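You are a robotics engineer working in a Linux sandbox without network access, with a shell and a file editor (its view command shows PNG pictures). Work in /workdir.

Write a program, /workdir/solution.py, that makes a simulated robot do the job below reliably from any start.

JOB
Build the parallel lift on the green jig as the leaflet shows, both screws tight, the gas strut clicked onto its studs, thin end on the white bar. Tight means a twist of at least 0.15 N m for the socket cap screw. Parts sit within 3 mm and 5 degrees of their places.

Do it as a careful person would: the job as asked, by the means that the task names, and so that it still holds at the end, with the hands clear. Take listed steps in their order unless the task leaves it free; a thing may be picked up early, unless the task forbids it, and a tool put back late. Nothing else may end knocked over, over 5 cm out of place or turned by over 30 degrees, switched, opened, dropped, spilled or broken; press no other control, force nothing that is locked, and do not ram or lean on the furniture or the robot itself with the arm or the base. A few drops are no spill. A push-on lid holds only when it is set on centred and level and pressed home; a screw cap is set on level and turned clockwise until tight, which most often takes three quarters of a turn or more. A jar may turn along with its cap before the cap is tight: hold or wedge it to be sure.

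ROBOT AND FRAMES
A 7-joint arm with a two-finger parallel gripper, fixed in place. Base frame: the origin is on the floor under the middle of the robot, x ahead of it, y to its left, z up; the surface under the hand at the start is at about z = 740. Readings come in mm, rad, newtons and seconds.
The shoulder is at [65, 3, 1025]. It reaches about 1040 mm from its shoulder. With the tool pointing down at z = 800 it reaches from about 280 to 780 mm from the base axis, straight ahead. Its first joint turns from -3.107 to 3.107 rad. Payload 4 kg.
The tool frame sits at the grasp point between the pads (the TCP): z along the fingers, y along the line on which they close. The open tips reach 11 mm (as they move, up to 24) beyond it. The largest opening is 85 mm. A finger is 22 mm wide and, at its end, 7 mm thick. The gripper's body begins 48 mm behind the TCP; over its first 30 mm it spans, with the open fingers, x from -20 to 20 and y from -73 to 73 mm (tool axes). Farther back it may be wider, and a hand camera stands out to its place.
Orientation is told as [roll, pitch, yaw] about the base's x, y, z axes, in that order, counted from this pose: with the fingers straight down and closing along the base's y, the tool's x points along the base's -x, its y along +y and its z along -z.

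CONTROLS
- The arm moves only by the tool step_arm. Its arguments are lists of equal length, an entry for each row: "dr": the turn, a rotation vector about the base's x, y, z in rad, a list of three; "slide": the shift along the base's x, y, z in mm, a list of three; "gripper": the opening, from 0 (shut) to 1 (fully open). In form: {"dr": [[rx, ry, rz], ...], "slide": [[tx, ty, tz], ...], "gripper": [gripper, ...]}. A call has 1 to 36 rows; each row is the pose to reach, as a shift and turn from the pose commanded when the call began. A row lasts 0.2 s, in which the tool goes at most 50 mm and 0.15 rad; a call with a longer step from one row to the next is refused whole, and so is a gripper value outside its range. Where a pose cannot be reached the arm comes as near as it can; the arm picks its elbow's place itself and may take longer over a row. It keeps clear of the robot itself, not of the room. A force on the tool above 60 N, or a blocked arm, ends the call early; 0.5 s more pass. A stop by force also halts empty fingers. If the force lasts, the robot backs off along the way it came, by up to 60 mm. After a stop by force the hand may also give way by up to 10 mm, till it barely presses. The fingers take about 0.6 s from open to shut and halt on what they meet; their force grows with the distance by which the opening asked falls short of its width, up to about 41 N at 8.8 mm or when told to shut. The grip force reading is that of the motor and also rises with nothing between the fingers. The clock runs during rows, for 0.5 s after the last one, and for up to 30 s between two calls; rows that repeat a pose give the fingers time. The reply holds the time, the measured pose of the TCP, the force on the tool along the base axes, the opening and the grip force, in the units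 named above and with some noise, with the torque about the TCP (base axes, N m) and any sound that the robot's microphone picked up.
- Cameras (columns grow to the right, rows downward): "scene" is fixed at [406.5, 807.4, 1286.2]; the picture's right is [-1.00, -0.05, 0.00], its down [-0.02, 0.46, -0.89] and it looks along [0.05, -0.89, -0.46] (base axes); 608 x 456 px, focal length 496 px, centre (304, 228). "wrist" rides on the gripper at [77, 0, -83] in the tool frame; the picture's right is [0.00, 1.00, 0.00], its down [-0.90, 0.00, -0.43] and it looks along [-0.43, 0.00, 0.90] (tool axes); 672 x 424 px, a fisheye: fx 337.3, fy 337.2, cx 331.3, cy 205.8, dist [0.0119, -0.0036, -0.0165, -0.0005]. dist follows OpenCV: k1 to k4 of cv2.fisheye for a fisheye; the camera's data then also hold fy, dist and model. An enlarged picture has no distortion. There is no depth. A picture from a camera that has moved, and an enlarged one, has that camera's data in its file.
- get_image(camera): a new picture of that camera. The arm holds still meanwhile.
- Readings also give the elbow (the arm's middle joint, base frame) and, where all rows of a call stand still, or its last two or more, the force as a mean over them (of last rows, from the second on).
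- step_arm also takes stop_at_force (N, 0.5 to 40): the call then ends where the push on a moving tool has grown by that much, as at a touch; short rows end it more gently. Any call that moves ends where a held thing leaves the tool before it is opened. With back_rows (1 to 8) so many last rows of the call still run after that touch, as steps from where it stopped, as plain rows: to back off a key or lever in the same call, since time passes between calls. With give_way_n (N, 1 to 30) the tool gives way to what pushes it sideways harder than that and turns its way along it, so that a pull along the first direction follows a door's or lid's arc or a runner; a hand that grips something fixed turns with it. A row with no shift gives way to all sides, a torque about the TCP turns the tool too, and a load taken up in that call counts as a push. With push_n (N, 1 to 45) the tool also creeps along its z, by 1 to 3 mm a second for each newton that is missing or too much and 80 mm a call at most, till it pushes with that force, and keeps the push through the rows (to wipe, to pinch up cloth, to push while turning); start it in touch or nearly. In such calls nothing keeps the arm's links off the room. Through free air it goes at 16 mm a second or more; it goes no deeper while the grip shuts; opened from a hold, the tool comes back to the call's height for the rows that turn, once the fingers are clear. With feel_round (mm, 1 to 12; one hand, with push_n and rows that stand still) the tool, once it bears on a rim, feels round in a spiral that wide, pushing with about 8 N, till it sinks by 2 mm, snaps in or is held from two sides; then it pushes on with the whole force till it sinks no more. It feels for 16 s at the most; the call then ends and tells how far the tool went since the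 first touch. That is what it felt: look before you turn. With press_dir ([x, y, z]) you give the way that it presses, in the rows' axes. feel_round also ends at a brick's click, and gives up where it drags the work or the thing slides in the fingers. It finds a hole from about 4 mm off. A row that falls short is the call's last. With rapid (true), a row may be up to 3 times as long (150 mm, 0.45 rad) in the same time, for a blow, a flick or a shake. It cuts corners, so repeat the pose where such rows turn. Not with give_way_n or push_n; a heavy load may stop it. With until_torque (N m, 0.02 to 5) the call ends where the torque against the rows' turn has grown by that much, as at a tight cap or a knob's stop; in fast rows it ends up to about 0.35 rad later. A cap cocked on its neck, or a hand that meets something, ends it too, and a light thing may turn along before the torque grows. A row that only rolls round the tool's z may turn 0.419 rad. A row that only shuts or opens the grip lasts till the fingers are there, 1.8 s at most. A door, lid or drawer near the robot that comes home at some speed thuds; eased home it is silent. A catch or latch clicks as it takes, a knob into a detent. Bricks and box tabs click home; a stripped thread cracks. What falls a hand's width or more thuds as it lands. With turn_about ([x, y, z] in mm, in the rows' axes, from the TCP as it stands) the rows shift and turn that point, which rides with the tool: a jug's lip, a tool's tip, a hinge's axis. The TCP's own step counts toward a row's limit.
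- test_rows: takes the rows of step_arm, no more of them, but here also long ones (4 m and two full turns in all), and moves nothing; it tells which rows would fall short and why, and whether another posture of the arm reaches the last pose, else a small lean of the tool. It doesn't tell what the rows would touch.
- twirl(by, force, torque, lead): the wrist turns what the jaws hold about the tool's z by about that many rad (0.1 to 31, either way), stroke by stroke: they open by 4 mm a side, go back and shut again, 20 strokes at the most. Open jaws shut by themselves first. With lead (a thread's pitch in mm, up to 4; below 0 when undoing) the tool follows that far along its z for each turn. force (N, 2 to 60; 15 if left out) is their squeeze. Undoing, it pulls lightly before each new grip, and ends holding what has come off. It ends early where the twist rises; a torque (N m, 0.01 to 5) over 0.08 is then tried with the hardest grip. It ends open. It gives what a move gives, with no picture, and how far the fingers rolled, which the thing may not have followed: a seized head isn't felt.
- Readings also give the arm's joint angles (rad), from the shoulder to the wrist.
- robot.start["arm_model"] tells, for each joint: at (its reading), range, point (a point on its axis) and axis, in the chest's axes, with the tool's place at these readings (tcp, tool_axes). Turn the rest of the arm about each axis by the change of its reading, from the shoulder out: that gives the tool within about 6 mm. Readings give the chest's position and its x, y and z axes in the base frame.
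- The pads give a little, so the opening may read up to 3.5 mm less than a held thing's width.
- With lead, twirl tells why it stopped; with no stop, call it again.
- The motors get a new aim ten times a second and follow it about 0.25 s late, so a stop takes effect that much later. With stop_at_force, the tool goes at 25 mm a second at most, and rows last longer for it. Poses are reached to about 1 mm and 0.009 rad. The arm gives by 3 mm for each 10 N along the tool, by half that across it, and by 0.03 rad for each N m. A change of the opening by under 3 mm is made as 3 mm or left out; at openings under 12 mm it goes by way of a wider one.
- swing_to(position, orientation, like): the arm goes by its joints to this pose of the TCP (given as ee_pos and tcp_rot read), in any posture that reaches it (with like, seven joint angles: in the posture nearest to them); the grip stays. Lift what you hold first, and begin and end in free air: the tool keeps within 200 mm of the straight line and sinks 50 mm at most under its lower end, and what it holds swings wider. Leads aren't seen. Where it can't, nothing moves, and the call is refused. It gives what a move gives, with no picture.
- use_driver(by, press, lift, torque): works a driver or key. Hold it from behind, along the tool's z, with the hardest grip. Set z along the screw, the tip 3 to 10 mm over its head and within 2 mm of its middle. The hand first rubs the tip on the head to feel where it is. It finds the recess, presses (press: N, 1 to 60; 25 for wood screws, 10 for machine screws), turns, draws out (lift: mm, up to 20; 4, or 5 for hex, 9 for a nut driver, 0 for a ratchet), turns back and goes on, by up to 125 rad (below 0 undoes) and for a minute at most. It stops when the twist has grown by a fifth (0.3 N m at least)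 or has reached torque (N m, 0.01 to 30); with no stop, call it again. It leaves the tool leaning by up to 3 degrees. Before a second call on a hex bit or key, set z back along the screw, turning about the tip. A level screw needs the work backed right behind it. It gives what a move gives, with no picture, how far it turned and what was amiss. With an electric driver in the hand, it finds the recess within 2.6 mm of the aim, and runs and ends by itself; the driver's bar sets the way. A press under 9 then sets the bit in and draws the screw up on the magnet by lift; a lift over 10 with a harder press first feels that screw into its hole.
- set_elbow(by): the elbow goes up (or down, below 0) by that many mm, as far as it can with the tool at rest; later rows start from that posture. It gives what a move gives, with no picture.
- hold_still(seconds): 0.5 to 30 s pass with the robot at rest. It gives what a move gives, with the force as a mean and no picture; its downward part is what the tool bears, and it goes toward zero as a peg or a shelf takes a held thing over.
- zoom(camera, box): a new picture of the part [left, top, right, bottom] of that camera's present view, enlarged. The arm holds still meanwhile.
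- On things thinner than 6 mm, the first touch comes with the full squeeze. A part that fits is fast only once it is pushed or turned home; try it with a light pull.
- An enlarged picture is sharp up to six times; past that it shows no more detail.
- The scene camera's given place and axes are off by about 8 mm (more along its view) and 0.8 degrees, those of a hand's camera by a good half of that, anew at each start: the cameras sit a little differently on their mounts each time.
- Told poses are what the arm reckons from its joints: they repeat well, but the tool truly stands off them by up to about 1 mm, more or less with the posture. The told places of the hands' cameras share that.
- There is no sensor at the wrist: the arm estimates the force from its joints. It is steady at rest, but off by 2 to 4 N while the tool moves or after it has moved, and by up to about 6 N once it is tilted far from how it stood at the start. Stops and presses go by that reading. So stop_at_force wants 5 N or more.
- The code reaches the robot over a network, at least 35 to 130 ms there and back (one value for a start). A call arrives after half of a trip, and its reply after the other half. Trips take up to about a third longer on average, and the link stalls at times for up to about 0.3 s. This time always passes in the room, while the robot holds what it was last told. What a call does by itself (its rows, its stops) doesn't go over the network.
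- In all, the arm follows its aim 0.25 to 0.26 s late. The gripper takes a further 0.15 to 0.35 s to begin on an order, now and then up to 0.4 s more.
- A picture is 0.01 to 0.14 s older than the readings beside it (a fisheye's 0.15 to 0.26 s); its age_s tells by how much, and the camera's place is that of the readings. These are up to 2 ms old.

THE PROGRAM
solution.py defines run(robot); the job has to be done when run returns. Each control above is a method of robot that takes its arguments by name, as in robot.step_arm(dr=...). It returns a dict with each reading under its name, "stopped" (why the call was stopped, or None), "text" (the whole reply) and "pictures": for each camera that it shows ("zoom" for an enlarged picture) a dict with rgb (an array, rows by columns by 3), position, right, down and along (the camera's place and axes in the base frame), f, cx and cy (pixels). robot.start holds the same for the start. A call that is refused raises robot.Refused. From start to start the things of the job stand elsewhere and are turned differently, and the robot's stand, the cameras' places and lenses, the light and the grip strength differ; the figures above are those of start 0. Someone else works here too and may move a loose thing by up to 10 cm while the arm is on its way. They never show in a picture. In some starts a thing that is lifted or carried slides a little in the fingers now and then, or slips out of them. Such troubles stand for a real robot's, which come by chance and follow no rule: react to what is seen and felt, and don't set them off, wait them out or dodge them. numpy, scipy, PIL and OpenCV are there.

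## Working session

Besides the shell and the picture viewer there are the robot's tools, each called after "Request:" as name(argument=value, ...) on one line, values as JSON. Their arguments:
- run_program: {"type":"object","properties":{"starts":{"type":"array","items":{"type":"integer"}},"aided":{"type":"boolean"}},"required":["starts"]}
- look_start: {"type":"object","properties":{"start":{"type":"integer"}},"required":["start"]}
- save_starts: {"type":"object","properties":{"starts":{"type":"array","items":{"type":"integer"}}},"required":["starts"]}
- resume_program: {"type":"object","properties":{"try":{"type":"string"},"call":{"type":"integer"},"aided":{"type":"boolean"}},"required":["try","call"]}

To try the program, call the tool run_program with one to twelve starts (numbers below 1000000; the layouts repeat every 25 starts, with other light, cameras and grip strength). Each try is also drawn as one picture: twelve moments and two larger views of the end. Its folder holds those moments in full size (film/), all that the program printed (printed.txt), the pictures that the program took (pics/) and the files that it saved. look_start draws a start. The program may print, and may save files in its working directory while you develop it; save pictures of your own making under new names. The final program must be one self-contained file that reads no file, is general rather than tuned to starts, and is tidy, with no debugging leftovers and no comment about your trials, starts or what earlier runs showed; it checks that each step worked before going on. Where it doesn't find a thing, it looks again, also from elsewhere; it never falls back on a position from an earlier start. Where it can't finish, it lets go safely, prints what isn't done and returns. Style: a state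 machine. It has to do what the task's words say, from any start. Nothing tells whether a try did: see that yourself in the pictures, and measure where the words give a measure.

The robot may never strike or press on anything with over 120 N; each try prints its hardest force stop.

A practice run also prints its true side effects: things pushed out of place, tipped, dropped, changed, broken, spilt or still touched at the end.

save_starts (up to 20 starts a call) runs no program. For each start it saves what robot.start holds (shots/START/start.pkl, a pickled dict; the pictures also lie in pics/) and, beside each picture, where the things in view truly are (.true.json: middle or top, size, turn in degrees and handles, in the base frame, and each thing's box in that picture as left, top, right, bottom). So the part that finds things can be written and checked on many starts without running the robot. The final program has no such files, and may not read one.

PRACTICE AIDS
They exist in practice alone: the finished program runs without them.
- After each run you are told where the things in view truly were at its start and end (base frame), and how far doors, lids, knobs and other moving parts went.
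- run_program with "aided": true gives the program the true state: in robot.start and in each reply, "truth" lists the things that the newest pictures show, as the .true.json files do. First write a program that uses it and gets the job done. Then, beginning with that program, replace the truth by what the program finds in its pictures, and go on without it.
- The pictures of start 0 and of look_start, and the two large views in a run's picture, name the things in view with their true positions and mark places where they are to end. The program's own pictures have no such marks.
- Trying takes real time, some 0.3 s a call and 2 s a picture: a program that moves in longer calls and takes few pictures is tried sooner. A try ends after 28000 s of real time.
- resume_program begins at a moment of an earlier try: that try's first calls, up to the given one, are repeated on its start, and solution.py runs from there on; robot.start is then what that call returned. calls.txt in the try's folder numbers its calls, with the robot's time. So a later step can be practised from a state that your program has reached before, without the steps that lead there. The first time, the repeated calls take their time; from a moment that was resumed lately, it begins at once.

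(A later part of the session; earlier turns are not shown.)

```bash
cd /workdir && sed -n 318,382p src/g_job.py; cat src/c_hand.py
```

```text
        if len(sightings) < 12:
            raise Trouble("too few of the jig's holes are to be seen")
        self.jig.pose = calibrate(self.jig, sightings, 3.0)[1]
        self.jig.pose[2, 3] += self.push_down(apply(self.jig.pose, EZ * JIG_TOP), 11, 0, 6, 7)
        self.eye.correction, self.jig.pose, misfit = calibrate(self.jig, sightings, 0.3)
        if misfit > 0.5 or abs(self.jig.pose[2, 3] - TABLE_HEIGHT) > 6:
            raise Trouble("the sightings of the jig do not agree")
        self.planner.floor = self.jig.pose[2, 3]
        self.slots = slots_on(self.jig)
        return self.find_parts

    def find_parts(self):
        """Takes stock; a round part that has dropped into its place is left there."""
        self.take_stock(STOCK)
        if self.surveys == 1 and any(len(self.loose(shape)) < count for shape, count, _ in STOCK):
            raise Trouble("not all things have been seen")
        for slot in self.slots:
            for part in self.loose(slot.shape) if slot.shape.round_about_z else ():
                off = (part.pose - slot.pose)[:3, 3]
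                if (not slot.filled and part.upright and np.hypot(*off[:2]) < 4
                        and off[2] < slot.entry + 10 and not self.doubts(part) > 1):
                    self.mirages.append(part)
                    self.planner.things[self.planner.things.index(part)] = slot.thing
                    slot.filled, slot.proud = True, slot.entry - slot.catch
        return self.choose

    # ----- states: bringing a part to its place -----

    def choose(self):
        """Takes up the first step of the leaflet that is not done."""
        self.slot = slot = next((slot for slot in self.slots if not slot.done), None)
        if not slot:
            return self.withdraw
        self.hand.raise_elbow()
        if slot.filled:
            return {DOWEL: self.press_home, BUSH: self.press_home, PLATE: self.press_home,
                    PLAIN_BAR: self.centre_bar, WHITE_BAR: self.check_stud,
                    SCREW: self.tighten, STRUT: self.click_on}[slot.shape]
        self.move, parts = self.plan(), self.loose(slot.shape)
        if not self.move and not parts:
            raise Trouble("no %s is to be seen" % slot.shape.name)
        self.part = self.move.thing if self.move else min(parts, key=self.doubts)
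        return self.inspect

    def plan(self, only=None):
        """The next move; parts that the coming one would hem in are moved away first."""
        planner, slot = self.planner, self.slot
        later = {s.shape: s for s in self.slots if not s.filled and s.shape is not slot.shape}
        for shape, its_slot in later.items():
            for part in [part for part in self.loose(shape) if only in (None, part)]:
                move = planner.rescue(part, slot.thing, its_slot, self.slots)
                if move:
                    return move
        parts = [part for part in self.loose(slot.shape) if only in (None, part)]
        in_the_way = [part for part in parts if self.on_jig(part)]
        return planner.next_move(in_the_way, slot) or planner.next_move(parts, slot)

    def inspect(self):
        """Looks closely at the chosen part and its neighbours, and plans anew."""
        part, others, planned = self.part, self.planner.others(self.part), self.move
        axes = tool_axes(self.hand.azimuth(part.centre), 0.3)
        if planned:
            axes = (planned.source.at @ planned.grasp.tool)[:3, :3]
            self.hand.asked_opening = planned.source.opening
        self.mirages.append(Thing(part.shape, part.pose))
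# ---------------------------------------------------------------------------------------
# The arm and its hand
# ---------------------------------------------------------------------------------------

UPPER_ARM, FOREARM, WRIST_TO_TCP = 420.8, 314.3, 309.5
JOINT_GIVE = np.array([0.5e-6] * 4 + [2e-6] * 3)
FULL_OPENING = 85.0
SETTLING_ROWS = 4
HARDEST_PUSH = 53
CAMERA_MOUNT = pose((77, 0, -83), np.array([[0, -0.903, -0.43], [1, 0, 0], [0, -0.43, 0.903]]))


def tip_reach(opening):
    """How far the finger tips stand beyond the TCP."""
    return float(np.interp(opening, [0, 10, 20, 30, 40, 50, 60, 85],
                           [24.1, 24.4, 24.2, 23.7, 22.7, 21.1, 18.9, 11.1]))


def finger_parts(opening):
    """The corners of convex pieces that make up the fingers, in the tool's frame."""
    tip, inner = tip_reach(opening), opening / 2
    knuckle = np.interp(opening, [0, 85], [62, 69]), np.interp(opening, [0, 85], [-63, -84])
    pieces = (([(inner, tip), (inner + 7.5, tip), (inner + 14.5, tip - 37), (inner, tip - 38)], 11),
              ([(inner + 2, tip - 38), (inner + 15, tip - 37), (inner + 32, tip - 47), knuckle,
                (30, -85)], 13.5),
              ([(inner + 1, tip - 41), (inner + 14, tip - 41), (20, -80), (7, -80)], 20))
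    return [np.array([(x, side * y, z) for y, z in outline for x in (-half, half)])
            for outline, half in pieces for side in (1, -1)]


@functools.lru_cache(maxsize=None)
def gripper_balls(opening):
    """Centres and radii of balls that cover the fingers, the hand, its camera and the wrist."""
    skin = []
    for part, spacing in zip(finger_parts(opening), (4, 4, 8, 8, 9, 9)):
        front, back = part[::2], part[1::2]
        rim = np.vstack([segment(a, b, spacing)[:-1] for a, b in zip(front, np.roll(front, 1, 0))])
        skin += [rim + shift for shift in segment(np.zeros(3), back[0] - front[0], spacing)]
    bulk = ([(x, y, -64, 17) for x in (-6, 6) for y in (-18, 0, 18)]
            + [(0, 0, -z, 46) for z in (108, 135)] + [(0, 0, -z, 54) for z in range(170, 380, 35)]
            + [(x, y, z, 19) for x in (70, 94) for y in (-9, 9) for z in (-88, -110)]
            + [(-48, 0, z, 19) for z in (-90, -115)] + [(55, y, -160, 36) for y in (-22, 22)])
    balls = np.vstack([np.pad(np.vstack(skin), ((0, 0), (0, 1))), bulk])
    return balls[:, :3], balls[:, 3]


def fisheye_pixels(camera, lens, points):
    """Where points lie in the wrist camera's whole picture."""
    p = apply(inverse(camera), points)
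    off_axis = np.arctan2(np.linalg.norm(p[:, :2], axis=1), p[:, 2])
    return [lens["cx"], lens["cy"]] + lens["f"] * off_axis[:, None] * unit(p[:, :2])


class Hand:
    """Moves the tool and keeps its latest readings."""

    def __init__(self, robot):
        self.robot = robot
        self.model = robot.start["arm_model"]
        self.chest = np.array(robot.start["chest position"], float)
        first_joint = self.model["point"][0]
        self.shoulder = self.chest + [first_joint[0], first_joint[1], 0.0]
        self.asked_opening = FULL_OPENING
        self.sounds = []
        self.pressed_to = None
        self.note(robot.start)

    def note(self, reply):
        self.reply = reply
        axes = Rotation.from_euler("xyz", reply["tcp_rot"]).as_matrix() @ TOOL_DOWN
        self.pose = pose(reply["ee_pos"], axes)
        self.force = np.array(reply["wrist_force"], float)
        self.joints = np.array(reply["joint angles"], float)
        self.opening = reply["width"]
        if reply.get("heard"):
            self.sounds.append(str(reply["heard"]))
        return reply

    @property
    def place(self):
        return self.pose[:3, 3]

    def azimuth(self, place):
        return bearing(place - self.shoulder)

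    def round_shoulder(self, radius, azimuth, height):
        return self.shoulder * [1, 1, 0] + radius * level(azimuth) + EZ * height

    def posture(self, tool):
        """Joint angles for a pose with the elbow upright, and the reach that is left."""
        d = tool[:3, 3] - WRIST_TO_TCP * tool[:3, 2] - self.shoulder
        span = np.linalg.norm(d)
        cosine = (span ** 2 - UPPER_ARM ** 2 - FOREARM ** 2) / (2 * UPPER_ARM * FOREARM)
        elbow = np.arccos(np.clip(cosine, -1, 1))
        lift = np.arctan2(np.hypot(d[0], d[1]), d[2]) - np.arctan2(
            FOREARM * np.sin(elbow), UPPER_ARM + FOREARM * np.cos(elbow))
        m = (rot(EZ * bearing(d)) @ rot(EY * (lift + elbow))).T @ tool[:3, :3] * [-1, -1, 1]
        wrist = [-np.arctan2(m[1, 2], m[0, 2]), np.arccos(np.clip(m[2, 2], -1, 1)),
                 -np.arctan2(m[2, 1], -m[2, 0])]
        if abs(wrist[0]) > 2.0:
            wrist = [wrap(wrist[0] + np.pi), -wrist[1], wrap(wrist[2] + np.pi)]
        return np.array([bearing(d), lift, 0.0, elbow, *wrist]), UPPER_ARM + FOREARM - span

    def strain(self, tool):
        """How awkward a pose is for the arm: 0 at ease, infinite out of reach."""
        q, spare = self.posture(tool)
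        if spare < 2.5 or q[3] > 2.48 or abs(q[5]) > 1.95 or abs(q[6]) > 2.85 or q[1] < -0.1:
            return np.inf
        return (max(0, 1 - spare / 35) ** 2 * 2 + max(0, 0.45 - q[5]) * 2
                + max(0, abs(q[6]) - 2.2) * 1.5 + max(0, q[3] - 2.15) * 4
                + max(0, 0.1 - q[1]) * 5 + 0.12 * abs(q[6]))

    def balls(self, tool, opening):
        """Balls that cover the hand and the forearm at a pose."""
        centres, radii = gripper_balls(round(opening))
        q = self.posture(tool)[0]
        elbow = self.shoulder + UPPER_ARM * (level(q[0]) * np.sin(q[1]) + EZ * np.cos(q[1]))
        forearm = np.linspace(apply(tool, -EZ * WRIST_TO_TCP), elbow, 8)
        return np.vstack([apply(tool, centres), forearm]), np.r_[radii, [60] * 8]

    def compliance(self):
        """How far the TCP gives for each newton on it, as a 3 x 3 matrix."""
        moved, points, axes = np.eye(4), [], []
        for at, point, axis, angle in zip(self.model["at"], self.model["point"],
                                          self.model["axis"], self.joints):
            points.append(apply(moved, point))
            axes.append(moved[:3, :3] @ axis)
            turn = rot(np.array(axis) * (angle - at))
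            moved = moved @ pose(point - turn @ point, turn)
        jacobian = np.cross(axes, apply(moved, self.model["tcp"]) - np.array(points)).T
        along = self.pose[:3, 2]
        return jacobian * JOINT_GIVE @ jacobian.T + 0.15 * (np.eye(3) + np.outer(along, along))

    def rows(self, slides, turns=None, **options):
        turns = np.zeros((len(slides), 3)) if turns is None else turns
        return self.note(self.robot.step_arm(
            dr=np.asarray(turns, float).tolist(), slide=np.asarray(slides, float).tolist(),
            gripper=[float(self.asked_opening / FULL_OPENING)] * len(slides), **options))

    def polar(self, tool):
        """A pose as radius, azimuth, height, twist and lean, the last two from the arm's plane."""
        azimuth = self.azimuth(tool[:3, 3])
        heading, lean = heading_and_lean(rot(-EZ * azimuth) @ tool[:3, :3])
        wrist = self.joints[6] if tool is self.pose else self.posture(tool)[0][6]
        return np.array([np.linalg.norm((tool[:3, 3] - self.shoulder)[:2]), azimuth, tool[2, 3],
                         wrist + wrap(heading - wrist), lean[0], lean[1]])

    def way(self, start, end, stride=45.0):
        """Poses from start to end round the shoulder, a row's step apart."""
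        first = self.polar(start)
        change = self.polar(end) - first
        length = np.linalg.norm(change[:3] * [1, first[0] + max(change[0], 0), 1])
        turn = abs(change[1] + change[3]) + np.linalg.norm(change[4:]) + abs(change[1]) / 2
        count = int(max(length / stride, turn / 0.135)) + 1
        steps = first + np.outer(np.arange(1, count + 1) / count, change)
        return [pose(self.round_shoulder(radius, azimuth, height),
                     rot(EZ * azimuth) @ rot([*lean, 0]) @ tool_axes(twist))
                for radius, azimuth, height, twist, *lean in steps]

    def route(self, *stations, stride=45.0):
        return [step for start, end in zip((self.pose,) + stations, stations)
                for step in self.way(start, end, stride)]

    def follow(self, poses, **options):
        """Runs through poses; tells whether it did so without a stop."""
        for first in range(0, len(poses), 36 - SETTLING_ROWS):
            chunk = poses[first:first + 36 - SETTLING_ROWS]
            chunk = chunk + chunk[-1:] * SETTLING_ROWS
            turns = [rotvec(t[:3, :3] @ self.pose[:3, :3].T) for t in chunk]
            if self.rows([t[:3, 3] - self.place for t in chunk], turns, **options)["stopped"]:
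                return False
            if not is_near(self.pose, chunk[-1], 6.0, 0.06):
                return False
        return True

    def go(self, *stations, stride=45.0):
        """Moves through free air by way of the given poses."""
        if not self.follow(self.route(*stations, stride=stride)):
            raise Trouble("the arm did not get where it was sent (%s)" % self.reply["stopped"])

    def feel(self, tool, force=8.0):
        """Moves slowly to a pose; tells whether it got there without touching anything."""
        return self.follow(self.way(self.pose, tool, 4.0), stop_at_force=force)

    def settle(self, tool, within=0.45, tries=4):
        """Works off the small error that is left after a move."""
        for _ in range(tries):
            error = tool[:3, 3] - self.place
            turn = rotvec(tool[:3, :3] @ self.pose[:3, :3].T)
            if max(np.hypot(*error[:2]), abs(error[2]) / 2, 70 * np.linalg.norm(turn)) < within:
                break
            self.rows([0.75 * error] * SETTLING_ROWS, [0.75 * turn] * SETTLING_ROWS)

    def lift(self, by):
        count = int(abs(by) / 20) + 1
        self.rows([EZ * by * (k + 1) / count for k in range(count)])

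    def grip(self, opening):
        self.asked_opening = opening
        self.rows(np.zeros((2, 3)))

    def raise_elbow(self):
        if abs(self.joints[2]) > 0.3:
            self.note(self.robot.set_elbow(by=200))

    def swing(self, tool):
        """Goes by the joints to a pose, into the posture with the elbow upright."""
        angles = Rotation.from_matrix(tool[:3, :3] @ TOOL_DOWN).as_euler("xyz")
        self.note(self.robot.swing_to(position=tool[:3, 3].tolist(), orientation=angles.tolist(),
                                      like=self.posture(tool)[0].tolist()))

    def press(self, xy, floor, limit, step=2.5, steady=False):
        """Pushes straight down over xy till the TCP is at the floor or the force at its limit.

        The limit is a force, or a function that gives one for each height of the TCP.
        The arm's give would take the tool aside, so the aim is set off against it; a steady
        push also steers back to the spot of the first touch. The push is taken off again.
        """
        give = self.compliance()[:, 2]
        rest, aim, spot, steer = self.force[2], self.place.copy(), None, np.zeros(2)
        for _ in range(60):
            sag = max(0.0, self.place[2] - aim[2])
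            sag += step / 2 if sag > 1.5 else 0.0
            drop = min(step, max(0.8, self.place[2] - floor + 0.4))
            new = np.r_[xy + steer - give[:2] / give[2] * sag, aim[2] - drop]
            stopped = self.rows([new - aim])["stopped"]
            aim = self.place.copy() if stopped else new
            force = self.force[2] - rest
            allowed = limit(self.place[2]) if callable(limit) else limit
            if stopped or force > allowed or self.force[2] > HARDEST_PUSH or self.place[2] < floor:
                break
            if steady and force > 8:
                spot = self.place[:2] if spot is None else spot
                drift = self.place[:2] - spot
                steer = np.clip(steer - (drift - np.clip(drift, -0.3, 0.3)), -4, 4)
        self.pressed_to = self.place[2]
        self.rows([np.r_[xy, self.place[2]] - aim])
```

```bash
cd /workdir && cat src/e_planner.py
```

```text
# ---------------------------------------------------------------------------------------
# Planning grasps and ways
# ---------------------------------------------------------------------------------------

PAD_HALF = 11.0
LEAST_GAP = 0.6
ROOMY = 7.0
INLAND = 100.0
SIGHT_LINES = np.array([(-np.sin(slant), 0, np.cos(slant)) for slant in (0.01, 0.2, 0.4, 0.54)])


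class Grasp:
    """A tool pose in the frame of a thing.

    Its use is to "place" the thing exactly, or only to "shift" it, to "pluck" it out of a corner,
    to "tip" it over, to "drag" it, or to "nudge" it with the shut finger tips.
    """

    def __init__(self, tool, width, cost, use):
        self.tool, self.width, self.cost, self.use = tool, width, cost, use


def pinches(rest, points, width, depths, pitches, rolls=(), headings=(0, np.pi), use="place"):
    """Grasps of a resting thing at points, the pads reaching down past them by a depth.

    Pitches and rolls count to both sides. Earlier points and depths in the lists are preferred.
    """
    found = []
    pitches = sorted({side * pitch for pitch in pitches for side in (1, -1)})
    rolls = [0] + [side * roll for roll in rolls for side in (1, -1)]
    for (i, point), (k, depth), pitch, roll, heading in itertools.product(
            enumerate(points), enumerate(depths), pitches, rolls, headings):
        depth = (depth - (width / 2 + 10) * abs(np.sin(roll))) / np.cos(roll)
        sine, cosine = abs(np.sin(pitch)), np.cos(pitch)
        aside = max(0, PAD_HALF - depth / (sine + cosine)) * min(1, abs(pitch) / 0.7)
        bite = (depth - (PAD_HALF - aside) * sine) / cosine
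        if bite > 2:
            axes = tool_axes(heading, pitch, roll)
            on_pad = np.array([-np.sign(pitch) * aside, 0, tip_reach(width) - bite])
            tool = inverse(rest) @ pose(apply(rest, point) - axes @ on_pad, axes)
            cost = (0.2 * i + 0.5 * k + 1.2 * abs(pitch) + 3 * abs(roll) + 0.3 * (pitch < 0)
                    + {"shift": 1, "pluck": 5}.get(use, 0))
            found.append(Grasp(tool, width, cost, use))
    return sorted(found, key=lambda grasp: grasp.cost)


def upset_grasps(shape, rest):
    """Grasps from which an upset thing can be tipped over."""
    if shape.round_about_z:
        width = 2 * shape.blocks[0].half[0]
        return pinches(rest, [EZ * 7], width, [5, 9], (0.3, 0.5, 0.65, 0.8),
                       headings=(np.pi / 2, -np.pi / 2), use="tip")
    middle, width = (8.5, 17) if shape is STRUT else (10, 28 if rest[2, 2] < -0.9 else 20)
    return pinches(rest, [(x, 0, middle) for x in np.array([0, 14, -14]) - 20 * (shape is STRUT)],
                   width, [7.4, 4.5], (0, 0.3, 0.6, 0.8, 1.0), (0.15, 0.3), use="tip")


def tipping_pose(thing):
    """The pose in which to let an upset thing go, so that it falls over towards a fair rest."""
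    shape = thing.shape
    angle = shape.upsets[thing.posture - shape.fair_rests]
    return shape.rolled(angle - np.sign(angle) * (1.3 if angle == np.pi else 0.92))


@functools.lru_cache(maxsize=None)
def grasps_of(shape, posture):
    if posture >= shape.fair_rests:
        return upset_grasps(shape, shape.rests[posture])
    flat, side = np.eye(4), shape.rests[posture]

    def end_to_end(length, depths):
        return pinches(side, [(0, y, length / 2) for y in (0, 5, -5, 8.5, -8.5)], length, depths,
                       (0, 0.2, 0.4, 0.6), headings=(np.pi / 2, -np.pi / 2), use="shift")

    def skew(height, width, depth):
        return pinches(side, [(0, y, height) for y in (0, 6, -6)], width, [depth], (0, 0.3),
                       headings=[k * np.pi / 6 for k in range(12) if k % 3], use="pluck")

    if shape is DOWEL and posture == 0:
        return pinches(flat, [EZ * 38], 10, [12], (0, 0.2, 0.4, 0.6), headings=[0])
    if shape is DOWEL:
        return (pinches(side, [EZ * 33, EZ * 25], 10, [4.2], (0, 0.3, 0.7, 0.85))
                + pinches(side, [EZ * 25, EZ * 12, EZ * 42], 10, [4.2, 2.8], (0, 0.3), [0.2],
                          use="shift")
                + end_to_end(50, [4.2, 2.5]))
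    if shape is BUSH and posture == 0:
        return pinches(flat, [EZ * 22.5], 22.8, [5.5, 9], (0, 0.2, 0.4, 0.6, 0.8), headings=[0])
    if shape is BUSH:
        return (pinches(side, [EZ * 22.5], 22.8, [9.5], (0, 0.3, 0.6, 0.75, 0.9))
                + pinches(side, [EZ * 22.5], 22.8, [7, 4], (0, 0.3), [0.2], use="shift")
                + end_to_end(25, [8, 3]) + skew(15, 29, 7))
    if shape is SCREW:
        return (pinches(side, [EZ * 28.5], 13, [6.7], (0, 0.12), [0.15])
                + pinches(side, [EZ * 25], 13, [6.0], (0.25, 0.5, 0.75), [0.15])
                + pinches(side, [EZ * 25], 13, [4.5, 3], (0, 0.25, 0.5), use="shift")
                + pinches(side, [EZ * 7], 7.8, [3.8, 2.5], [0], use="shift")
                + end_to_end(28, [4.8, 3]) + skew(23, 20, 4.5))
    if shape is PLATE:
        points = [(x, 0, 4) for x in (0, 12, -12, 30, -30, 44, -44)]
        return (pinches(flat, points, 42, [6.5, 3.2], (0, 0.15, 0.3, 0.45, 0.6, 0.75, 0.9, 1.05))
                + pinches(flat, points[:3], 42, [9.5, 13], (0, 0.3, 0.6), (0.14, 0.28),
                          use="shift"))
    if shape is STRUT:
        points = [(x, 0, 8.5) for x in (-20, -8, -34, 2, -48)]
        return (pinches(flat, points, 17, [7.4], (0, 0.2, 0.4, 0.6, 0.8, 1.0), [0.22])
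                + pinches(flat, points[:3], 17, [4.5], (0, 0.3), use="shift")
                + pinches(flat, [(x, 0, 8) for x in (-STRUT_SOCKET, STRUT_SOCKET)], 17.6, [6.5],
                          (0.5, 0.75, 1.0, 1.15), headings=np.arange(16) * np.pi / 8, use="drag"))
    return (pinches(flat, [(x, 0, 12) for x in (0, 12, -12, 26, -26)], 28, [9, 3.2],
                    (0, 0.2, 0.4, 0.6, 0.8))
            + pinches(flat, [(x, 0, 10) for x in (110, -110, 55, -55)], 28, [8.5],
                      (0, 0.3, 0.6, 0.9), [0.15], use="drag"))


def touches(thing):
    """Ways to lay an edge of the shut finger tips on top of a thing."""
    found = []
    for block, share in itertools.product(thing.shape.blocks, (0, 0.7, -0.7)):
        longest = np.eye(3)[block.half.argmax()] * block.half
        inside = apply(thing.pose @ block.frame, share * longest)
        plumb = inside + np.outer(np.arange(0, 40, 0.3), EZ)
        top = plumb[thing.distance(plumb) < 0.3][-1]
        for k, pitch in itertools.product(range(12), (0.08, 0.4, 0.75)):
            axes = tool_axes(k * np.pi / 6, pitch)
            tool = pose(top - axes @ [4 - PAD_HALF, 0, tip_reach(0)], axes)
            found.append(Grasp(inverse(thing.pose) @ tool, 0, 2 * pitch + abs(share)
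                               + (thing.corners[:, 2].max() - top[2]) / 6, "nudge"))
    return sorted(found, key=lambda grasp: grasp.cost)


def likenesses(shape, at):
    """The poses in which a shape looks just as it does at this one."""
    if shape.round_about_z and abs(at[2, 2]) > 0.85:
        return [at @ flat_pose(0, 0, 0, k * np.pi / 8) for k in range(16)]
    if shape is DOWEL:
        return [at, at @ pose(EZ * 50, rot(EX * np.pi))]
    return [at, at @ flat_pose(0, 0, 0, np.pi)] if shape.spin < np.pi else [at]


def as_gripped(grasp, lay):
    """A thing's pose in the tool's frame once the jaws have centred it and squared it up."""
    pads, error = EZ * (tip_reach(grasp.width) - 5), lay @ grasp.tool
    return (pose(apply(error, pads) * [1, 0, 1], rot(EY * rotvec(error[:3, :3])[1]))
            @ pose(-pads) @ inverse(grasp.tool))


class Stance:
    """How the hand stands at one end of a move: the thing's pose, and the opening there."""

    def __init__(self, cost=np.inf, at=None, opening=None):
        self.cost, self.at, self.opening = cost, at, opening


class Move:
    """A way to take a thing from one stance to another; final if that is its place."""

    def __init__(self, thing, grasp, source, target, final):
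        self.thing, self.grasp, self.final = thing, grasp, final
        self.source, self.target = source, target
        self.cost = grasp.cost + source.cost + target.cost


def cheapest(options):
    options = [option for option in options if option and np.isfinite(option.cost)]
    return min(options, key=lambda option: option.cost, default=None)


class Planner:
    """Chooses grasps and ways that the arm reaches and that keep clear of the known things."""

    def __init__(self, hand):
        self.hand = hand
        self.things, self.vain_grasps = [], []
        self.floor = TABLE_HEIGHT
        self.table = None

    def others(self, thing):
        return [other for other in self.things if other is not thing]

    def gap(self, balls, things, most=ROOMY):
        for thing in things:
            most = thing.gap(*balls, most)
        return most

    def from_edge(self, point):
        """How far inside the table's edge a point is."""
        return cv2.pointPolygonTest(self.table, (point[0], point[1]), True)

    def stance(self, shape, at, grasp, things):
        """The cost of holding a thing at a pose and of opening the fingers there."""
        tool = at @ grasp.tool
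        strain = self.hand.strain(tool) + self.hand.strain(raised(tool, 45)) / 2
        if np.isinf(strain) or tool[2, 2] > (-0.1 if shape is SCREW else -0.35):
            return Stance()
        strain += 1.5 * np.arccos(min(1, -(SIGHT_LINES @ tool[2, :3]).min()))
        strain += 3 * sum(is_near(tool, vain, 12, 0.25) for vain in self.vain_grasps)
        shut = self.gap(self.hand.balls(tool, grasp.width), things)
        own_gap = 1.5 if grasp.use in ("place", "drag") else -3
        best = Stance()
        for play in (7, 4.5, 2.5) if shut >= LEAST_GAP else ():
            opening = grasp.width + 2 * play
            centres, radii = balls = self.hand.balls(tool, opening)
            gap = min(shut, self.gap(balls, things))
            if (gap >= LEAST_GAP and (centres[:, 2] - radii).min() > self.floor + 0.2
                    and self.gap(balls, [Thing(shape, at)]) > own_gap):
                cost = strain + 2.5 * (1 - gap / ROOMY) ** 2 + 0.15 * (7 - play)
                best = cheapest([best, Stance(cost, at, opening)])
                if gap > 4.5:
                    break
        return best

    def best_stance(self, shape, at, grasp, things):
        """The cheapest stance at a pose, or at one in which the shape looks the same."""
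        best, poses = Stance(), likenesses(shape, at)
        strains = [self.hand.strain(like @ grasp.tool) for like in poses]
        for k in np.argsort(strains):
            if strains[k] < best.cost:
                best = cheapest([best, self.stance(shape, poses[k], grasp, things)]) or best
        return best

    def sources(self, thing, things, drags=False):
        """Each grasp by which a thing can be taken where it lies, with its stance."""
        for grasp in grasps_of(thing.shape, thing.posture):
            if (grasp.use == "drag") == drags:
                stance = self.best_stance(thing.shape, thing.pose, grasp, things)
                if np.isfinite(stance.cost):
                    yield grasp, stance

    def best_sources(self, thing, things, count, drags=False):
        sources = self.sources(thing, things, drags)
        return sorted(sources, key=lambda pair: pair[0].cost + pair[1].cost)[:count]

    def direct(self, thing, slot, things, targets):
        """The best move of a thing straight to its place; targets remembers the stances there."""
        best = None
        for grasp in grasps_of(thing.shape, thing.posture):
            if grasp.use != "place" or best and grasp.cost > best.cost:
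                continue
            if grasp not in targets:
                targets[grasp] = Stance()
                for short, cost in slot.releases.items():
                    stance = self.best_stance(thing.shape, raised(slot.pose, short), grasp, things)
                    stance.cost += cost
                    targets[grasp] = cheapest([targets[grasp], stance]) or stance
            if grasp.cost + targets[grasp].cost < (best.cost if best else np.inf):
                source = self.best_stance(thing.shape, thing.pose, grasp, things)
                best = cheapest([best, Move(thing, grasp, source, targets[grasp], True)])
        if best and thing.askew:
            best.cost += 12
        return best

    def free_poses(self, thing, laying, things):
        """Poses in which a thing could be laid on the bare table, within easy reach."""
        spots = []
        for radius, azimuth in itertools.product(range(380, 741, 40), np.arange(-1.1, 1.11, 0.07)):
            spot = self.hand.round_shoulder(radius, azimuth, self.floor + 8)
            room = min(self.from_edge(spot) - 25,
                       self.gap((spot[None], np.zeros(1)), things, thing.shape.radius + 55))
            if room > min(thing.shape.radius, 60) + 15:
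                spots.append((np.linalg.norm(spot - thing.centre) / 8 - room, tuple(spot)))
        chosen = []
        for _, spot in sorted(spots):
            if len(chosen) < 7 and all(np.linalg.norm(np.subtract(spot, c)) > 70 for c in chosen):
                chosen.append(spot)
        for spot, k in itertools.product(chosen, range(min(12, len(thing.shape.yaws(laying))))):
            at = flat_pose(0, 0, self.floor, k * np.pi / 6) @ laying
            shift = (spot - apply(at, thing.shape.centre)) * [1, 1, 0]
            laid = Thing(thing.shape, shifted(at, shift))
            if self.gap((laid.shell, np.zeros(len(laid.shell))), things, 15) >= 15:
                yield laid

    def staging(self, thing, slot, things, targets, grasps=None, tip=True):
        """A move that lays a thing down elsewhere, so that it can go to its place from there."""
        grasps = grasps or self.best_sources(thing, things, 60 if thing.upset else 12)
        onward, slot = [], None if thing.upset else slot
        laying = tipping_pose(thing) if thing.upset and tip else thing.rest
        for laid in self.free_poses(thing, laying, things) if grasps else ():
            move = self.direct(laid, slot, things, targets) if slot else None
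            if move or not slot:
                onward.append(((move.cost if move else 0)
                               + np.linalg.norm(laid.centre - thing.centre) / 400, laid.pose))
        best = None
        for cost, at in sorted(onward, key=lambda option: option[0])[:30]:
            for (grasp, source), drop in itertools.product(grasps, (0, 3, 6.5, 10)):
                if not best or cost + drop + grasp.cost + source.cost < best.cost:
                    target = self.best_stance(thing.shape, raised(at, drop), grasp, things)
                    target.cost += cost + drop
                    best = cheapest([best, Move(thing, grasp, source, target, False)])
        return best

    def dragging(self, thing, things):
        """A move that draws a thing nearer along the table, and turns it towards the arm."""
        moves = []
        grasps = self.best_sources(thing, things, 3, drags=True)
        azimuth = self.hand.azimuth(thing.centre)
        for (grasp, source), pull, aside, turn in itertools.product(
                grasps, (60, 110, 160), (-0.6, 0, 0.6), (-0.5, 0, 0.5)):
            held_at = apply(source.at @ grasp.tool, EZ * 20)
            at = (pose(held_at - pull * level(azimuth + aside)) @ flat_pose(0, 0, 0, turn)
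                  @ pose(-held_at) @ source.at)
            target = self.stance(thing.shape, at, grasp, things)
            if np.isfinite(target.cost) and self.is_free(
                    self.hand.way(source.at @ grasp.tool, at @ grasp.tool, 15), target.opening,
                    Thing(thing.shape, inverse(grasp.tool)), things, 4):
                centre = apply(at, thing.shape.centre)
                target.cost += (self.hand.polar(pose(centre))[0] / 30
                                + 3 * abs(np.sin(bearing(at[:3, 0]) - self.hand.azimuth(centre))))
                moves.append(Move(thing, grasp, source, target, False))
        return cheapest(moves)

    def nudging(self, thing, things):
        """A move that draws a thing, with the finger tips on its top, to where it can be taken."""
        def room(at):
            shell = Thing(thing.shape, at).shell
            return self.gap((shell, np.zeros(len(shell))), things, 0)

        ends = []
        for k, length in itertools.product(range(12), (14, 30)):
            way = [shifted(thing.pose, level(k * np.pi / 6) * length * s) for s in (0, 0.5, 1)]
            moved = Thing(thing.shape, way[-1])
            if min(map(room, way)) > room(thing.pose) - 1 and self.from_edge(moved.centre) > 25:
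                costs = [grasp.cost + stance.cost for grasp, stance in self.sources(moved, things)]
                remoteness = self.hand.polar(pose(moved.centre))[0]
                ends.append((min(costs, default=remoteness / 10) - length / 15, way))
        grasps = [grasp for grasp in touches(thing)
                  if self.hand.strain(thing.pose @ grasp.tool) < 2.5
                  and self.is_free([thing.pose @ grasp.tool], 0, None, things, LEAST_GAP)]
        for (cost, way), grasp in itertools.product(sorted(ends, key=lambda end: end[0]), grasps):
            if self.is_free([at @ grasp.tool for at in way], 0, None, things, LEAST_GAP):
                return Move(thing, grasp, Stance(0.0, way[0], 0), Stance(cost, way[-1], 0), False)
        return None

    def next_move(self, parts, slot):
        """The best move towards filling a slot with one of the parts."""
        targets = {part: {} for part in parts}
        move = cheapest(self.direct(part, slot, self.others(part), targets[part]) for part in parts)
        if move and move.cost < 6:
            return move
        staged = cheapest(self.staging(part, slot, self.others(part), targets[part])
                          for part in parts)
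        if staged:
            staged.cost += 1
        return (cheapest([move, staged])
                or cheapest(self.staging(part, None, self.others(part), {}, tip=False)
                            for part in parts if part.upset)
                or cheapest(self.dragging(part, self.others(part)) for part in parts)
                or cheapest(self.nudging(part, self.others(part)) for part in parts))

    def rescue(self, part, coming, slot, slots):
        """A move that takes a part away, if a coming thing would leave no good grasp of it."""
        if coming.distance(part.shell).min() > 90:
            return None
        now = self.others(part)
        then = now + [coming]
        if any(grasp.cost + stance.cost < 5 for grasp, stance in self.sources(part, then)):
            return None
        grasps = self.best_sources(part, now, 12)
        later = [s.thing for s in slots[:slots.index(slot)] if not s.filled]
        return self.staging(part, None, now + later, {}, grasps) if grasps else None

    def bulk(self, tool, opening, load):
        """Balls that cover the hand and its load."""
        centres, radii = self.hand.balls(tool, opening)
        shell = apply(tool, load.shell) if load else np.zeros((0, 3))
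        return np.vstack([centres, shell]), np.r_[radii, np.zeros(len(shell))]

    def is_free(self, poses, opening, load, things, margin):
        """Whether the arm reaches the poses, with the hand and its load clear of the things.

        A way may begin in postures that would not be chosen, if the arm is in one already.
        """
        def out_of_reach(tool):
            return np.isinf(self.hand.strain(tool))

        later = itertools.dropwhile(out_of_reach, poses) if out_of_reach(self.hand.pose) else poses
        if any(map(out_of_reach, later)):
            return False
        return all(self.gap(self.bulk(tool, opening, load), things, margin) >= margin
                   for tool in poses)

    def lowest(self, tool, opening, load):
        """The height of the lowest point of the hand and its load."""
        centres, radii = self.bulk(tool, opening, load)
        return (centres[:, 2] - radii).min()

    def inland(self, load):
        """Poses that take a load which could roll away from the table's edge before it goes up."""
        hand, centre, options = self.hand, apply(self.hand.pose, load.centre), []
        for rise, length, k in itertools.product((1, 15, 30), (30, 55, 80), range(12)):
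            shift, high = length * level(k * np.pi / 6), raised(hand.pose, rise)
            gain = min(INLAND, self.from_edge(centre + shift)) - self.from_edge(centre)
            if load.shape.round_about_z and gain > 15:
                options.append((rise + length / 10 - gain, [high, shifted(high, shift)]))
        for _, stations in sorted(options, key=lambda option: option[0]):
            if self.is_free(hand.way(*stations, 8), hand.opening, load, self.things, 9):
                return stations
        return []

    def stations(self, end, opening, load):
        """Poses by way of which the tool gets to the end: up, across and down."""
        hand = self.hand
        levels = [self.lowest(tool, opening, load) - self.floor for tool in (hand.pose, end)]
        if min(levels) > 70 and self.is_free(hand.way(hand.pose, end, 25), opening, load,
                                             self.things, 12):
            return [end]
        detours = itertools.product((76, 100, 130, 170, 220, 290), (0, 40, 100, 180, 280))
        for height, pull in sorted(detours, key=sum):
            ends = []
            for tool, low in zip((hand.pose, end), levels):
                rise, clear = max(0, height - low), max(0, 68 - low)
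                inward = min(pull, max(0, hand.polar(tool)[0] - 430))
                ends.append((raised(tool, clear if inward else rise),
                             shifted(tool, EZ * rise - inward * level(hand.azimuth(tool[:3, 3])))))
            high = [*ends[0], *ends[1][::-1]]
            across = [step for a, b in zip(high, high[1:]) for step in hand.way(a, b, 25)]
            if self.is_free(across[1:-1], opening, load, self.things, 6):
                legs = zip(high, high[1:] + [end])
                return [start for start, after in legs if not np.allclose(start, after)] + [end]
        return None

    def vantages(self, points, axes, distance, opening, load, lens, wanted):
        """Poses from which the camera sees the points, near the given axes and line of sight."""
        target = points.mean(axis=0)
        outward = np.cross(level(self.hand.azimuth(target)), EZ)
        options = []
        for lean, scale, slant, side in itertools.product(
                (0, 0.15, -0.15, 0.3, -0.3, 0.5, 0.75), (1, 0.85, 1.25),
                (0.08, 0.2, 0.32, 0.44, 0.54), (0, 0.2, -0.2, 0.4, -0.4)):
            leaning = rot(outward * lean) @ axes
            sight = leaning @ unit(np.array([-np.tan(slant), np.tan(side), 1]))
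            tool = pose(target - scale * distance * sight - leaning @ CAMERA_MOUNT[:3, 3], leaning)
            cost = (3 * np.arccos(min(1, sight @ wanted)) + 4 * abs(lean) + abs(scale - 1)
                    + self.hand.strain(tool) / 2)
            options.append((cost, tool))
        for cost, tool in sorted(options, key=lambda option: option[0]):
            if np.isinf(cost):
                return
            pixels = fisheye_pixels(tool @ CAMERA_MOUNT, lens, points)
            if pixels.min() < 22 or pixels[:, 0].max() > 640 or pixels[:, 1].max() > 255:
                continue
            rays = np.linspace(points, apply(tool, CAMERA_MOUNT[:3, 3]), 40)[5:].reshape(-1, 3)
            hiding = [t for t in self.things if t.shape in (KEY, LEAFLET)]
            hiding += [Thing(load.shape, tool @ load.pose)] if load else []
            if (self.gap((rays, np.zeros(len(rays))), hiding) > 3
                    and self.lowest(tool, opening, load) > self.floor + 30
                    and self.is_free([tool], opening, load, self.things, 9)):
                yield tool

    def poke(self, point, radius, opening):
        """The pose in which the finger tips lie on a level disc round a point."""
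        options = []
        for k, pitch in itertools.product(range(-5, 6), (0, 0.1, 0.2, 0.3)):
            heading = self.hand.azimuth(point) + k * np.pi / 8
            axes = rot(np.cross(level(self.hand.azimuth(point)), EZ) * pitch) @ tool_axes(heading)
            tool = pose(point + EZ * radius * np.tan(pitch) - axes[:, 2] * tip_reach(opening), axes)
            cost = (self.hand.strain(tool) + self.hand.strain(raised(tool, 40)) / 2
                    + 4 * pitch + 0.1 * abs(k))
            if np.isfinite(cost):
                gap = self.gap(self.hand.balls(raised(tool, 4), opening), self.things, 3.5)
                options.append(Stance(cost + 3.5 - gap, tool))
        best = cheapest(options)
        if not best:
            raise Trouble("the finger tips cannot reach a place that has to be pressed")
        return best.at
```

```bash
cd /workdir && cat dev/hook.py dev/screwlog.py dev/cl.sh dev/sl.sh build.py; cat ed.py
```

```text
# ======================= development only =======================
import pickle, time, base64
np.set_printoptions(precision=2, suppress=True, linewidth=200)
LOGF, MEDDLE = [], []
def log(*a):
    LOGF.append(' '.join(str(x) for x in a))
class Proxy:
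    def __init__(s, r):
        s.r, s.n, s.start, s.Refused, s.truth, s.pics = r, 0, r.start, r.Refused, {}, []
    def __getattr__(s, name):
        def call(**kw):
            s.n += 1
            for f in MEDDLE: f(s, name, kw)
            o = getattr(s.r, name)(**kw)
            if name == 'zoom':
                s.truth = o.get('truth') or []
                log('   #%d zoom pic%d' % (s.n, len(s.pics)))
            else:
                extra = {k: v for k, v in kw.items() if k not in ('dr', 'slide', 'gripper', 'like', 'position', 'orientation')}
                log('   #%d %s n%d %s pos %s F %s w %.1f j2 %.2f %s %s' % (s.n, name, len(kw.get('slide', [])), extra or '', np.array(o['ee_pos']), np.array(o['wrist_force']), o['width'], o['joint angles'][2], o.get('stopped') or '', o.get('heard') or ''))
                if 'feel_round' in kw or name == 'twirl' or o['stopped']: log('      TEXT', o['text'].replace('\n', ' | ').split('chest axes')[-1][50:])
            if JOB and JOB[0].load and o.get('truth') and 'ee_pos' in o:
                T = pose(o['ee_pos'], Rotation.from_euler('xyz', o['tcp_rot']).as_matrix() @ TOOL_DOWN); c = apply(T @ JOB[0].load.pose, JOB[0].load.shape.centre)
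                word = {'plain bar': 'plain', 'white bar': 'studded', 'plate': 'lift side plate'}.get(JOB[0].load.shape.name, JOB[0].load.shape.name)
                for t in sorted([t for t in o['truth'] if word in t['name'] and 'board' not in t['name']], key=lambda t: np.linalg.norm(t['centre'] - c))[:1]:
                    log('      HELD', t['name'], 'at', t['centre'], 'in tool', (t['centre'] - c) @ T[:3, :3], 'yaw', t['yaw'], 'tilt', t['tilt'], 'belief tilt %.0f' % np.degrees(np.arccos(np.clip((T @ JOB[0].load.pose)[2, 2], -1, 1))))
            return o
        return call
SHAPES = {s.name: s for s in (JIG, DOWEL, BUSH, SCREW, PLAIN_BAR, WHITE_BAR, PLATE, STRUT, DOWEL_BOARD, PLATE_REST, KEY_BOARD, KEY, LEAFLET)}
def snapshot(j):
    return dict(jig=j.jig.pose, corr=j.eye.correction, colour=j.eye.table_colour, table=j.planner.table, floor=j.planner.floor,
                loose=[(t.shape.name, t.pose) for t in j.planner.things if t not in j.built], surveys=j.surveys,
                slots=[{k: v for k, v in vars(s).items() if isinstance(v, (bool, int, float, np.floating, np.ndarray)) and k not in ('entry', 'catch', 'push')} | dict(at=s.pose) for s in j.slots], asked=j.hand.asked_opening,
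                start={k: j.robot.start[k] for k in ('arm_model', 'chest position')}, lens={k: j.eye.lens[k] for k in ('f', 'cx', 'cy')})
def restore(j, s):
    j.jig = Thing(JIG, s['jig']); j.eye.correction, j.eye.table_colour = s['corr'], s['colour']
    j.planner.table, j.planner.floor, j.surveys = s['table'], s['floor'], s['surveys']
    j.slots = slots_on(j.jig); j.hand.asked_opening = s['asked']
    for slot, d in zip(j.slots, s['slots']):
        d = dict(d); slot.thing.pose = d.pop('at'); vars(slot).update(d)
    j.planner.things = j.built + [Thing(SHAPES[n], p) for n, p in s['loose']]
def short(t):
    return '%s %s yaw %.1f sc %.2f sh %.2f wk %.2f share %.2f' % (t.shape.name, t.centre, np.degrees(bearing(t.pose[:3, 0] if t.upright else t.pose[:3, 2])), t.score, t.sharpness, np.linalg.norm(t.slope), t.share)
_fit, QUIET = fit, [0]
def fit(thing, views, reach, freedom=None, others=()):
    r = _fit(thing, views, reach, freedom, others)
    if not QUIET[0]:
        log('      fit r%.1f f%s' % (reach, '-' if freedom is None else len(freedom)), short(r), 'moved', r.centre - thing.centre, 'turn %.1f' % np.degrees(angle_between(r.pose, thing.pose)), 'pics', [v.number for v in views])
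        FITS.append((thing.shape.name, thing.pose, r.pose, [v.number for v in views], [(o.shape.name, o.pose) for o in others]))
    return r
FITS = []
def hush(f):
    def g(*a, **k):
        QUIET[0] += 1
        try: return f(*a, **k)
        finally: QUIET[0] -= 1
    return g
find, sight_jig, find_fallen = hush(find), hush(sight_jig), hush(find_fallen)
_slide = hush(slide_in_hand)
def slide_in_hand(t, v):
    r = _slide(t, v); log('      SLIDE', r); return r
_shoot, _develop = Eye.shoot, Eye.develop
def shoot(s, box):
    o = _shoot(s, box); o[0]['number'] = len(s.robot.pics)
    s.robot.pics.append(dict(pic={k: v for k, v in o[0].items() if k != 'rgb'} | dict(png=cv2.imencode('.png', o[0]['rgb'])[1]), pose=o[1], opening=o[2], truth=s.robot.truth, call=s.robot.n, load=JOB[0].load and (JOB[0].load.shape.name, o[1] @ JOB[0].load.pose)))
    return o
def develop(s, shot):
    v = _develop(s, shot); v.number = shot[0]['number']; return v
Eye.shoot, Eye.develop = shoot, develop
SNAPS, JOB = {}, []
def traced(name):
    f = getattr(Job, name)
    @functools.wraps(f)
    def g(j):
        t0 = time.process_time()
        log('==', name, j.slot.name if j.slot else '', 'after call', j.robot.n)
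        if name == 'choose': SNAPS[j.robot.n] = snapshot(j)
        if STOP and name == 'choose' and any(s.name == STOP and s.done for s in j.slots): return None
        if STOP == name: return None
        try: return f(j)
        except Exception as e:
            log('!!', name, repr(e)); raise
        finally:
            if name in ('choose', 'inspect') and j.move:
                m = j.move; T = m.source.at @ m.grasp.tool; U = m.target.at @ m.grasp.tool
                log('   move', m.thing.shape.name, m.thing.centre, 'final' if m.final else 'stage', 'cost %.1f+%.1f+%.1f' % (m.grasp.cost, m.source.cost, m.target.cost), 'open', m.source.opening, m.target.opening, 'from', j.hand.polar(T), 'to', j.hand.polar(U))
            if name == 'measure_jig': log('   cal', j.eye.correction[:3, 3], rotvec(j.eye.correction[:3, :3]) * 1000, short(j.jig))
            if name == 'find_parts':
                for t in j.planner.things: log('      ', short(t))
            if time.process_time() - t0 > 4: log('   cpu %.0f s' % (time.process_time() - t0))
    setattr(Job, name, g)
_push = Job.push_down
def push_down(j, *a, **k):
    r = _push(j, *a, **k); log('   PUSHED proud %.2f' % r); return r
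Job.push_down = push_down
for _n in STATES: traced(_n)
def verdict(j, p):
    T = p.r.get_image(camera='wrist').get('truth') or []
    if not T: return
    words = {'dowel': 'pivot dowel', 'bush': 'flanged bush', 'screw': 'cap screw', 'plate': 'lift side plate', 'strut': 'strut', 'plain bar': 'plain', 'white bar': 'studded'}
    out = []
    for s in j.slots:
        t = min([t for t in T if words[s.shape.name] in t['name']], key=lambda t: np.linalg.norm(t['centre'] - s.thing.centre), default=None)
        if not t: out.append(s.name + ' unseen'); continue
        off = t['centre'] - s.thing.centre; yaw = np.degrees(wrap(np.radians(t['yaw']) - bearing(s.pose[:3, 0])))
        if s.shape.spin < 3: yaw = (yaw + 90 * (s.shape is not PLATE)) % 180 - 90
        if s.shape.round_about_z: yaw = 0
        log('VERDICT', s.name, off, 'yaw %.0f tilt %s' % (yaw, t['tilt']))
        if np.abs(off).max() > 2.5 or abs(yaw) > 3 or t['tilt'] > 3: out.append('%s off %s yaw %.0f tilt %s' % (s.name, off.round(), yaw, t['tilt']))
    print('VERDICT', out or 'all in place')
def run(robot):
    p = Proxy(robot)
    if RESUME:
        s = pickle.loads(base64.b64decode(RESUME)); p.n = s['call']
        p.start = {**s['start'], **robot.start, 'pictures': {'wrist': dict(s['lens'], rgb=np.zeros((424, 672, 3)))}}
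        p.start.update(s['start'])
        if 'ee_pos' not in p.start: p.start.update({k: v for k, v in p.hold_still(seconds=0.5).items() if k != 'pictures'})
    j = Job(p); JOB.append(j)
    if RESUME:
        restore(j, s); j.wake = j.choose
    try:
        j.run()
        if j.slots and not STOP: verdict(j, p)
    except Exception:
        import traceback; log(traceback.format_exc()); print(traceback.format_exc()[-700:])
    finally:
        open('log.txt', 'w').write('\n'.join(LOGF) + '\n')
        pickle.dump(dict(pics=p.pics, fits=FITS, snaps=SNAPS, corr=j.eye.correction, colour=j.eye.table_colour), open('data.pkl', 'wb'))
_ga = Proxy.__getattr__
def _ga2(s, name):
    call = _ga(s, name)
    def c2(**kw):
        o = call(**kw); j = JOB and JOB[0]
        if j and j.slot and j.slot.shape is SCREW and o.get('truth') and 'ee_pos' in o:
            for t in o['truth']:
                if 'cap screw' in t['name'] and np.linalg.norm(t['centre'] - j.slot.thing.centre) < 60:
                    log('      SCREW', t['name'][-8:], 'off slot', t['centre'] - j.slot.thing.centre, 'yaw', t['yaw'], 'tilt', t['tilt'], {k: v for k, v in t.items() if k in ('top',)})
        return o
    return c2
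Proxy.__getattr__ = _ga2
_tighten, BAD = Job.tighten, [0]
def tighten(j):
    try: return _tighten(j)
    except Trouble:
        BAD[0] += 1
        if BAD[0] >= 2: return None
        raise
Job.tighten = tighten
#!/bin/bash
# cl.sh RUN fromline toline : compact log
sed -n $2,$3p runs/$1/log.txt | grep -v "TEXT" | awk '/#/{if(index($0,"pos"))printf "\n%s %s", $1,substr($0,index($0,"pos")+4,52)} /SCREW/{printf " S%s", substr($0,index($0,"off slot")+8,22) " t" $(NF-1)} /^==|^!!|SLIDE|fit r|move /{printf "\n%s",substr($0,1,170)} /HELD/{printf " H%s t%s/%s", substr($0,index($0,"in tool")+7,20),$(NF-3),$NF}' | tr -s ' '; echo
#!/bin/bash
# screw phases, compact
awk '/^== inspect screw/{p=1} /^== choose/{if(p&&!/screw/)p=p} p' runs/$1/log.txt | grep -v "fit r\|TEXT" | cut -c1-190
"""build.py final | dev [stop=NAME] [resume=RUN:CALL] [extra=FILE]"""
import sys,glob,re,pickle,base64
src=''.join(open(f).read() for f in sorted(glob.glob('/workdir/src/*.py')))
if sys.argv[1]=='dev':
    o=dict(a.split('=') for a in sys.argv[2:]); res=None
    if 'resume' in o:
        r,c=o['resume'].split(':'); s=pickle.load(open(glob.glob(f'/workdir/runs/{r}*/data.pkl')[0],'rb'))['snaps'][int(c)]; s['call']=int(c)
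        res=base64.b64encode(pickle.dumps(s)).decode()
    states=re.findall(r'\n    def (\w+)\(self\):',src[src.index('# ----- states'):])
    src+='\nSTOP, RESUME, STATES = %r, %r, %r\n'%(o.get('stop'),res,states)+open('/workdir/dev/hook.py').read()
    if 'extra' in o: src+=open(o['extra']).read()
open('/workdir/solution.py','w').write(src)
compile(src,'solution.py','exec')
def sub(f,a,b,n=1):
    import glob
    f=glob.glob('/workdir/src/%s*.py'%f)[0] if len(f)==1 else f
    s=open(f).read(); assert s.count(a)>=1,(f,a); assert n==0 or s.count(a)==1,('many',f,a); open(f,'w').write(s.replace(a,b))
def between(f,a,b,new):
    import glob
    f=glob.glob('/workdir/src/%s*.py'%f)[0] if len(f)==1 else f
    s=open(f).read(); i=s.index(a); k=s.index(b,i+1) if b else len(s); open(f,'w').write(s[:i]+new+s[k:])
```

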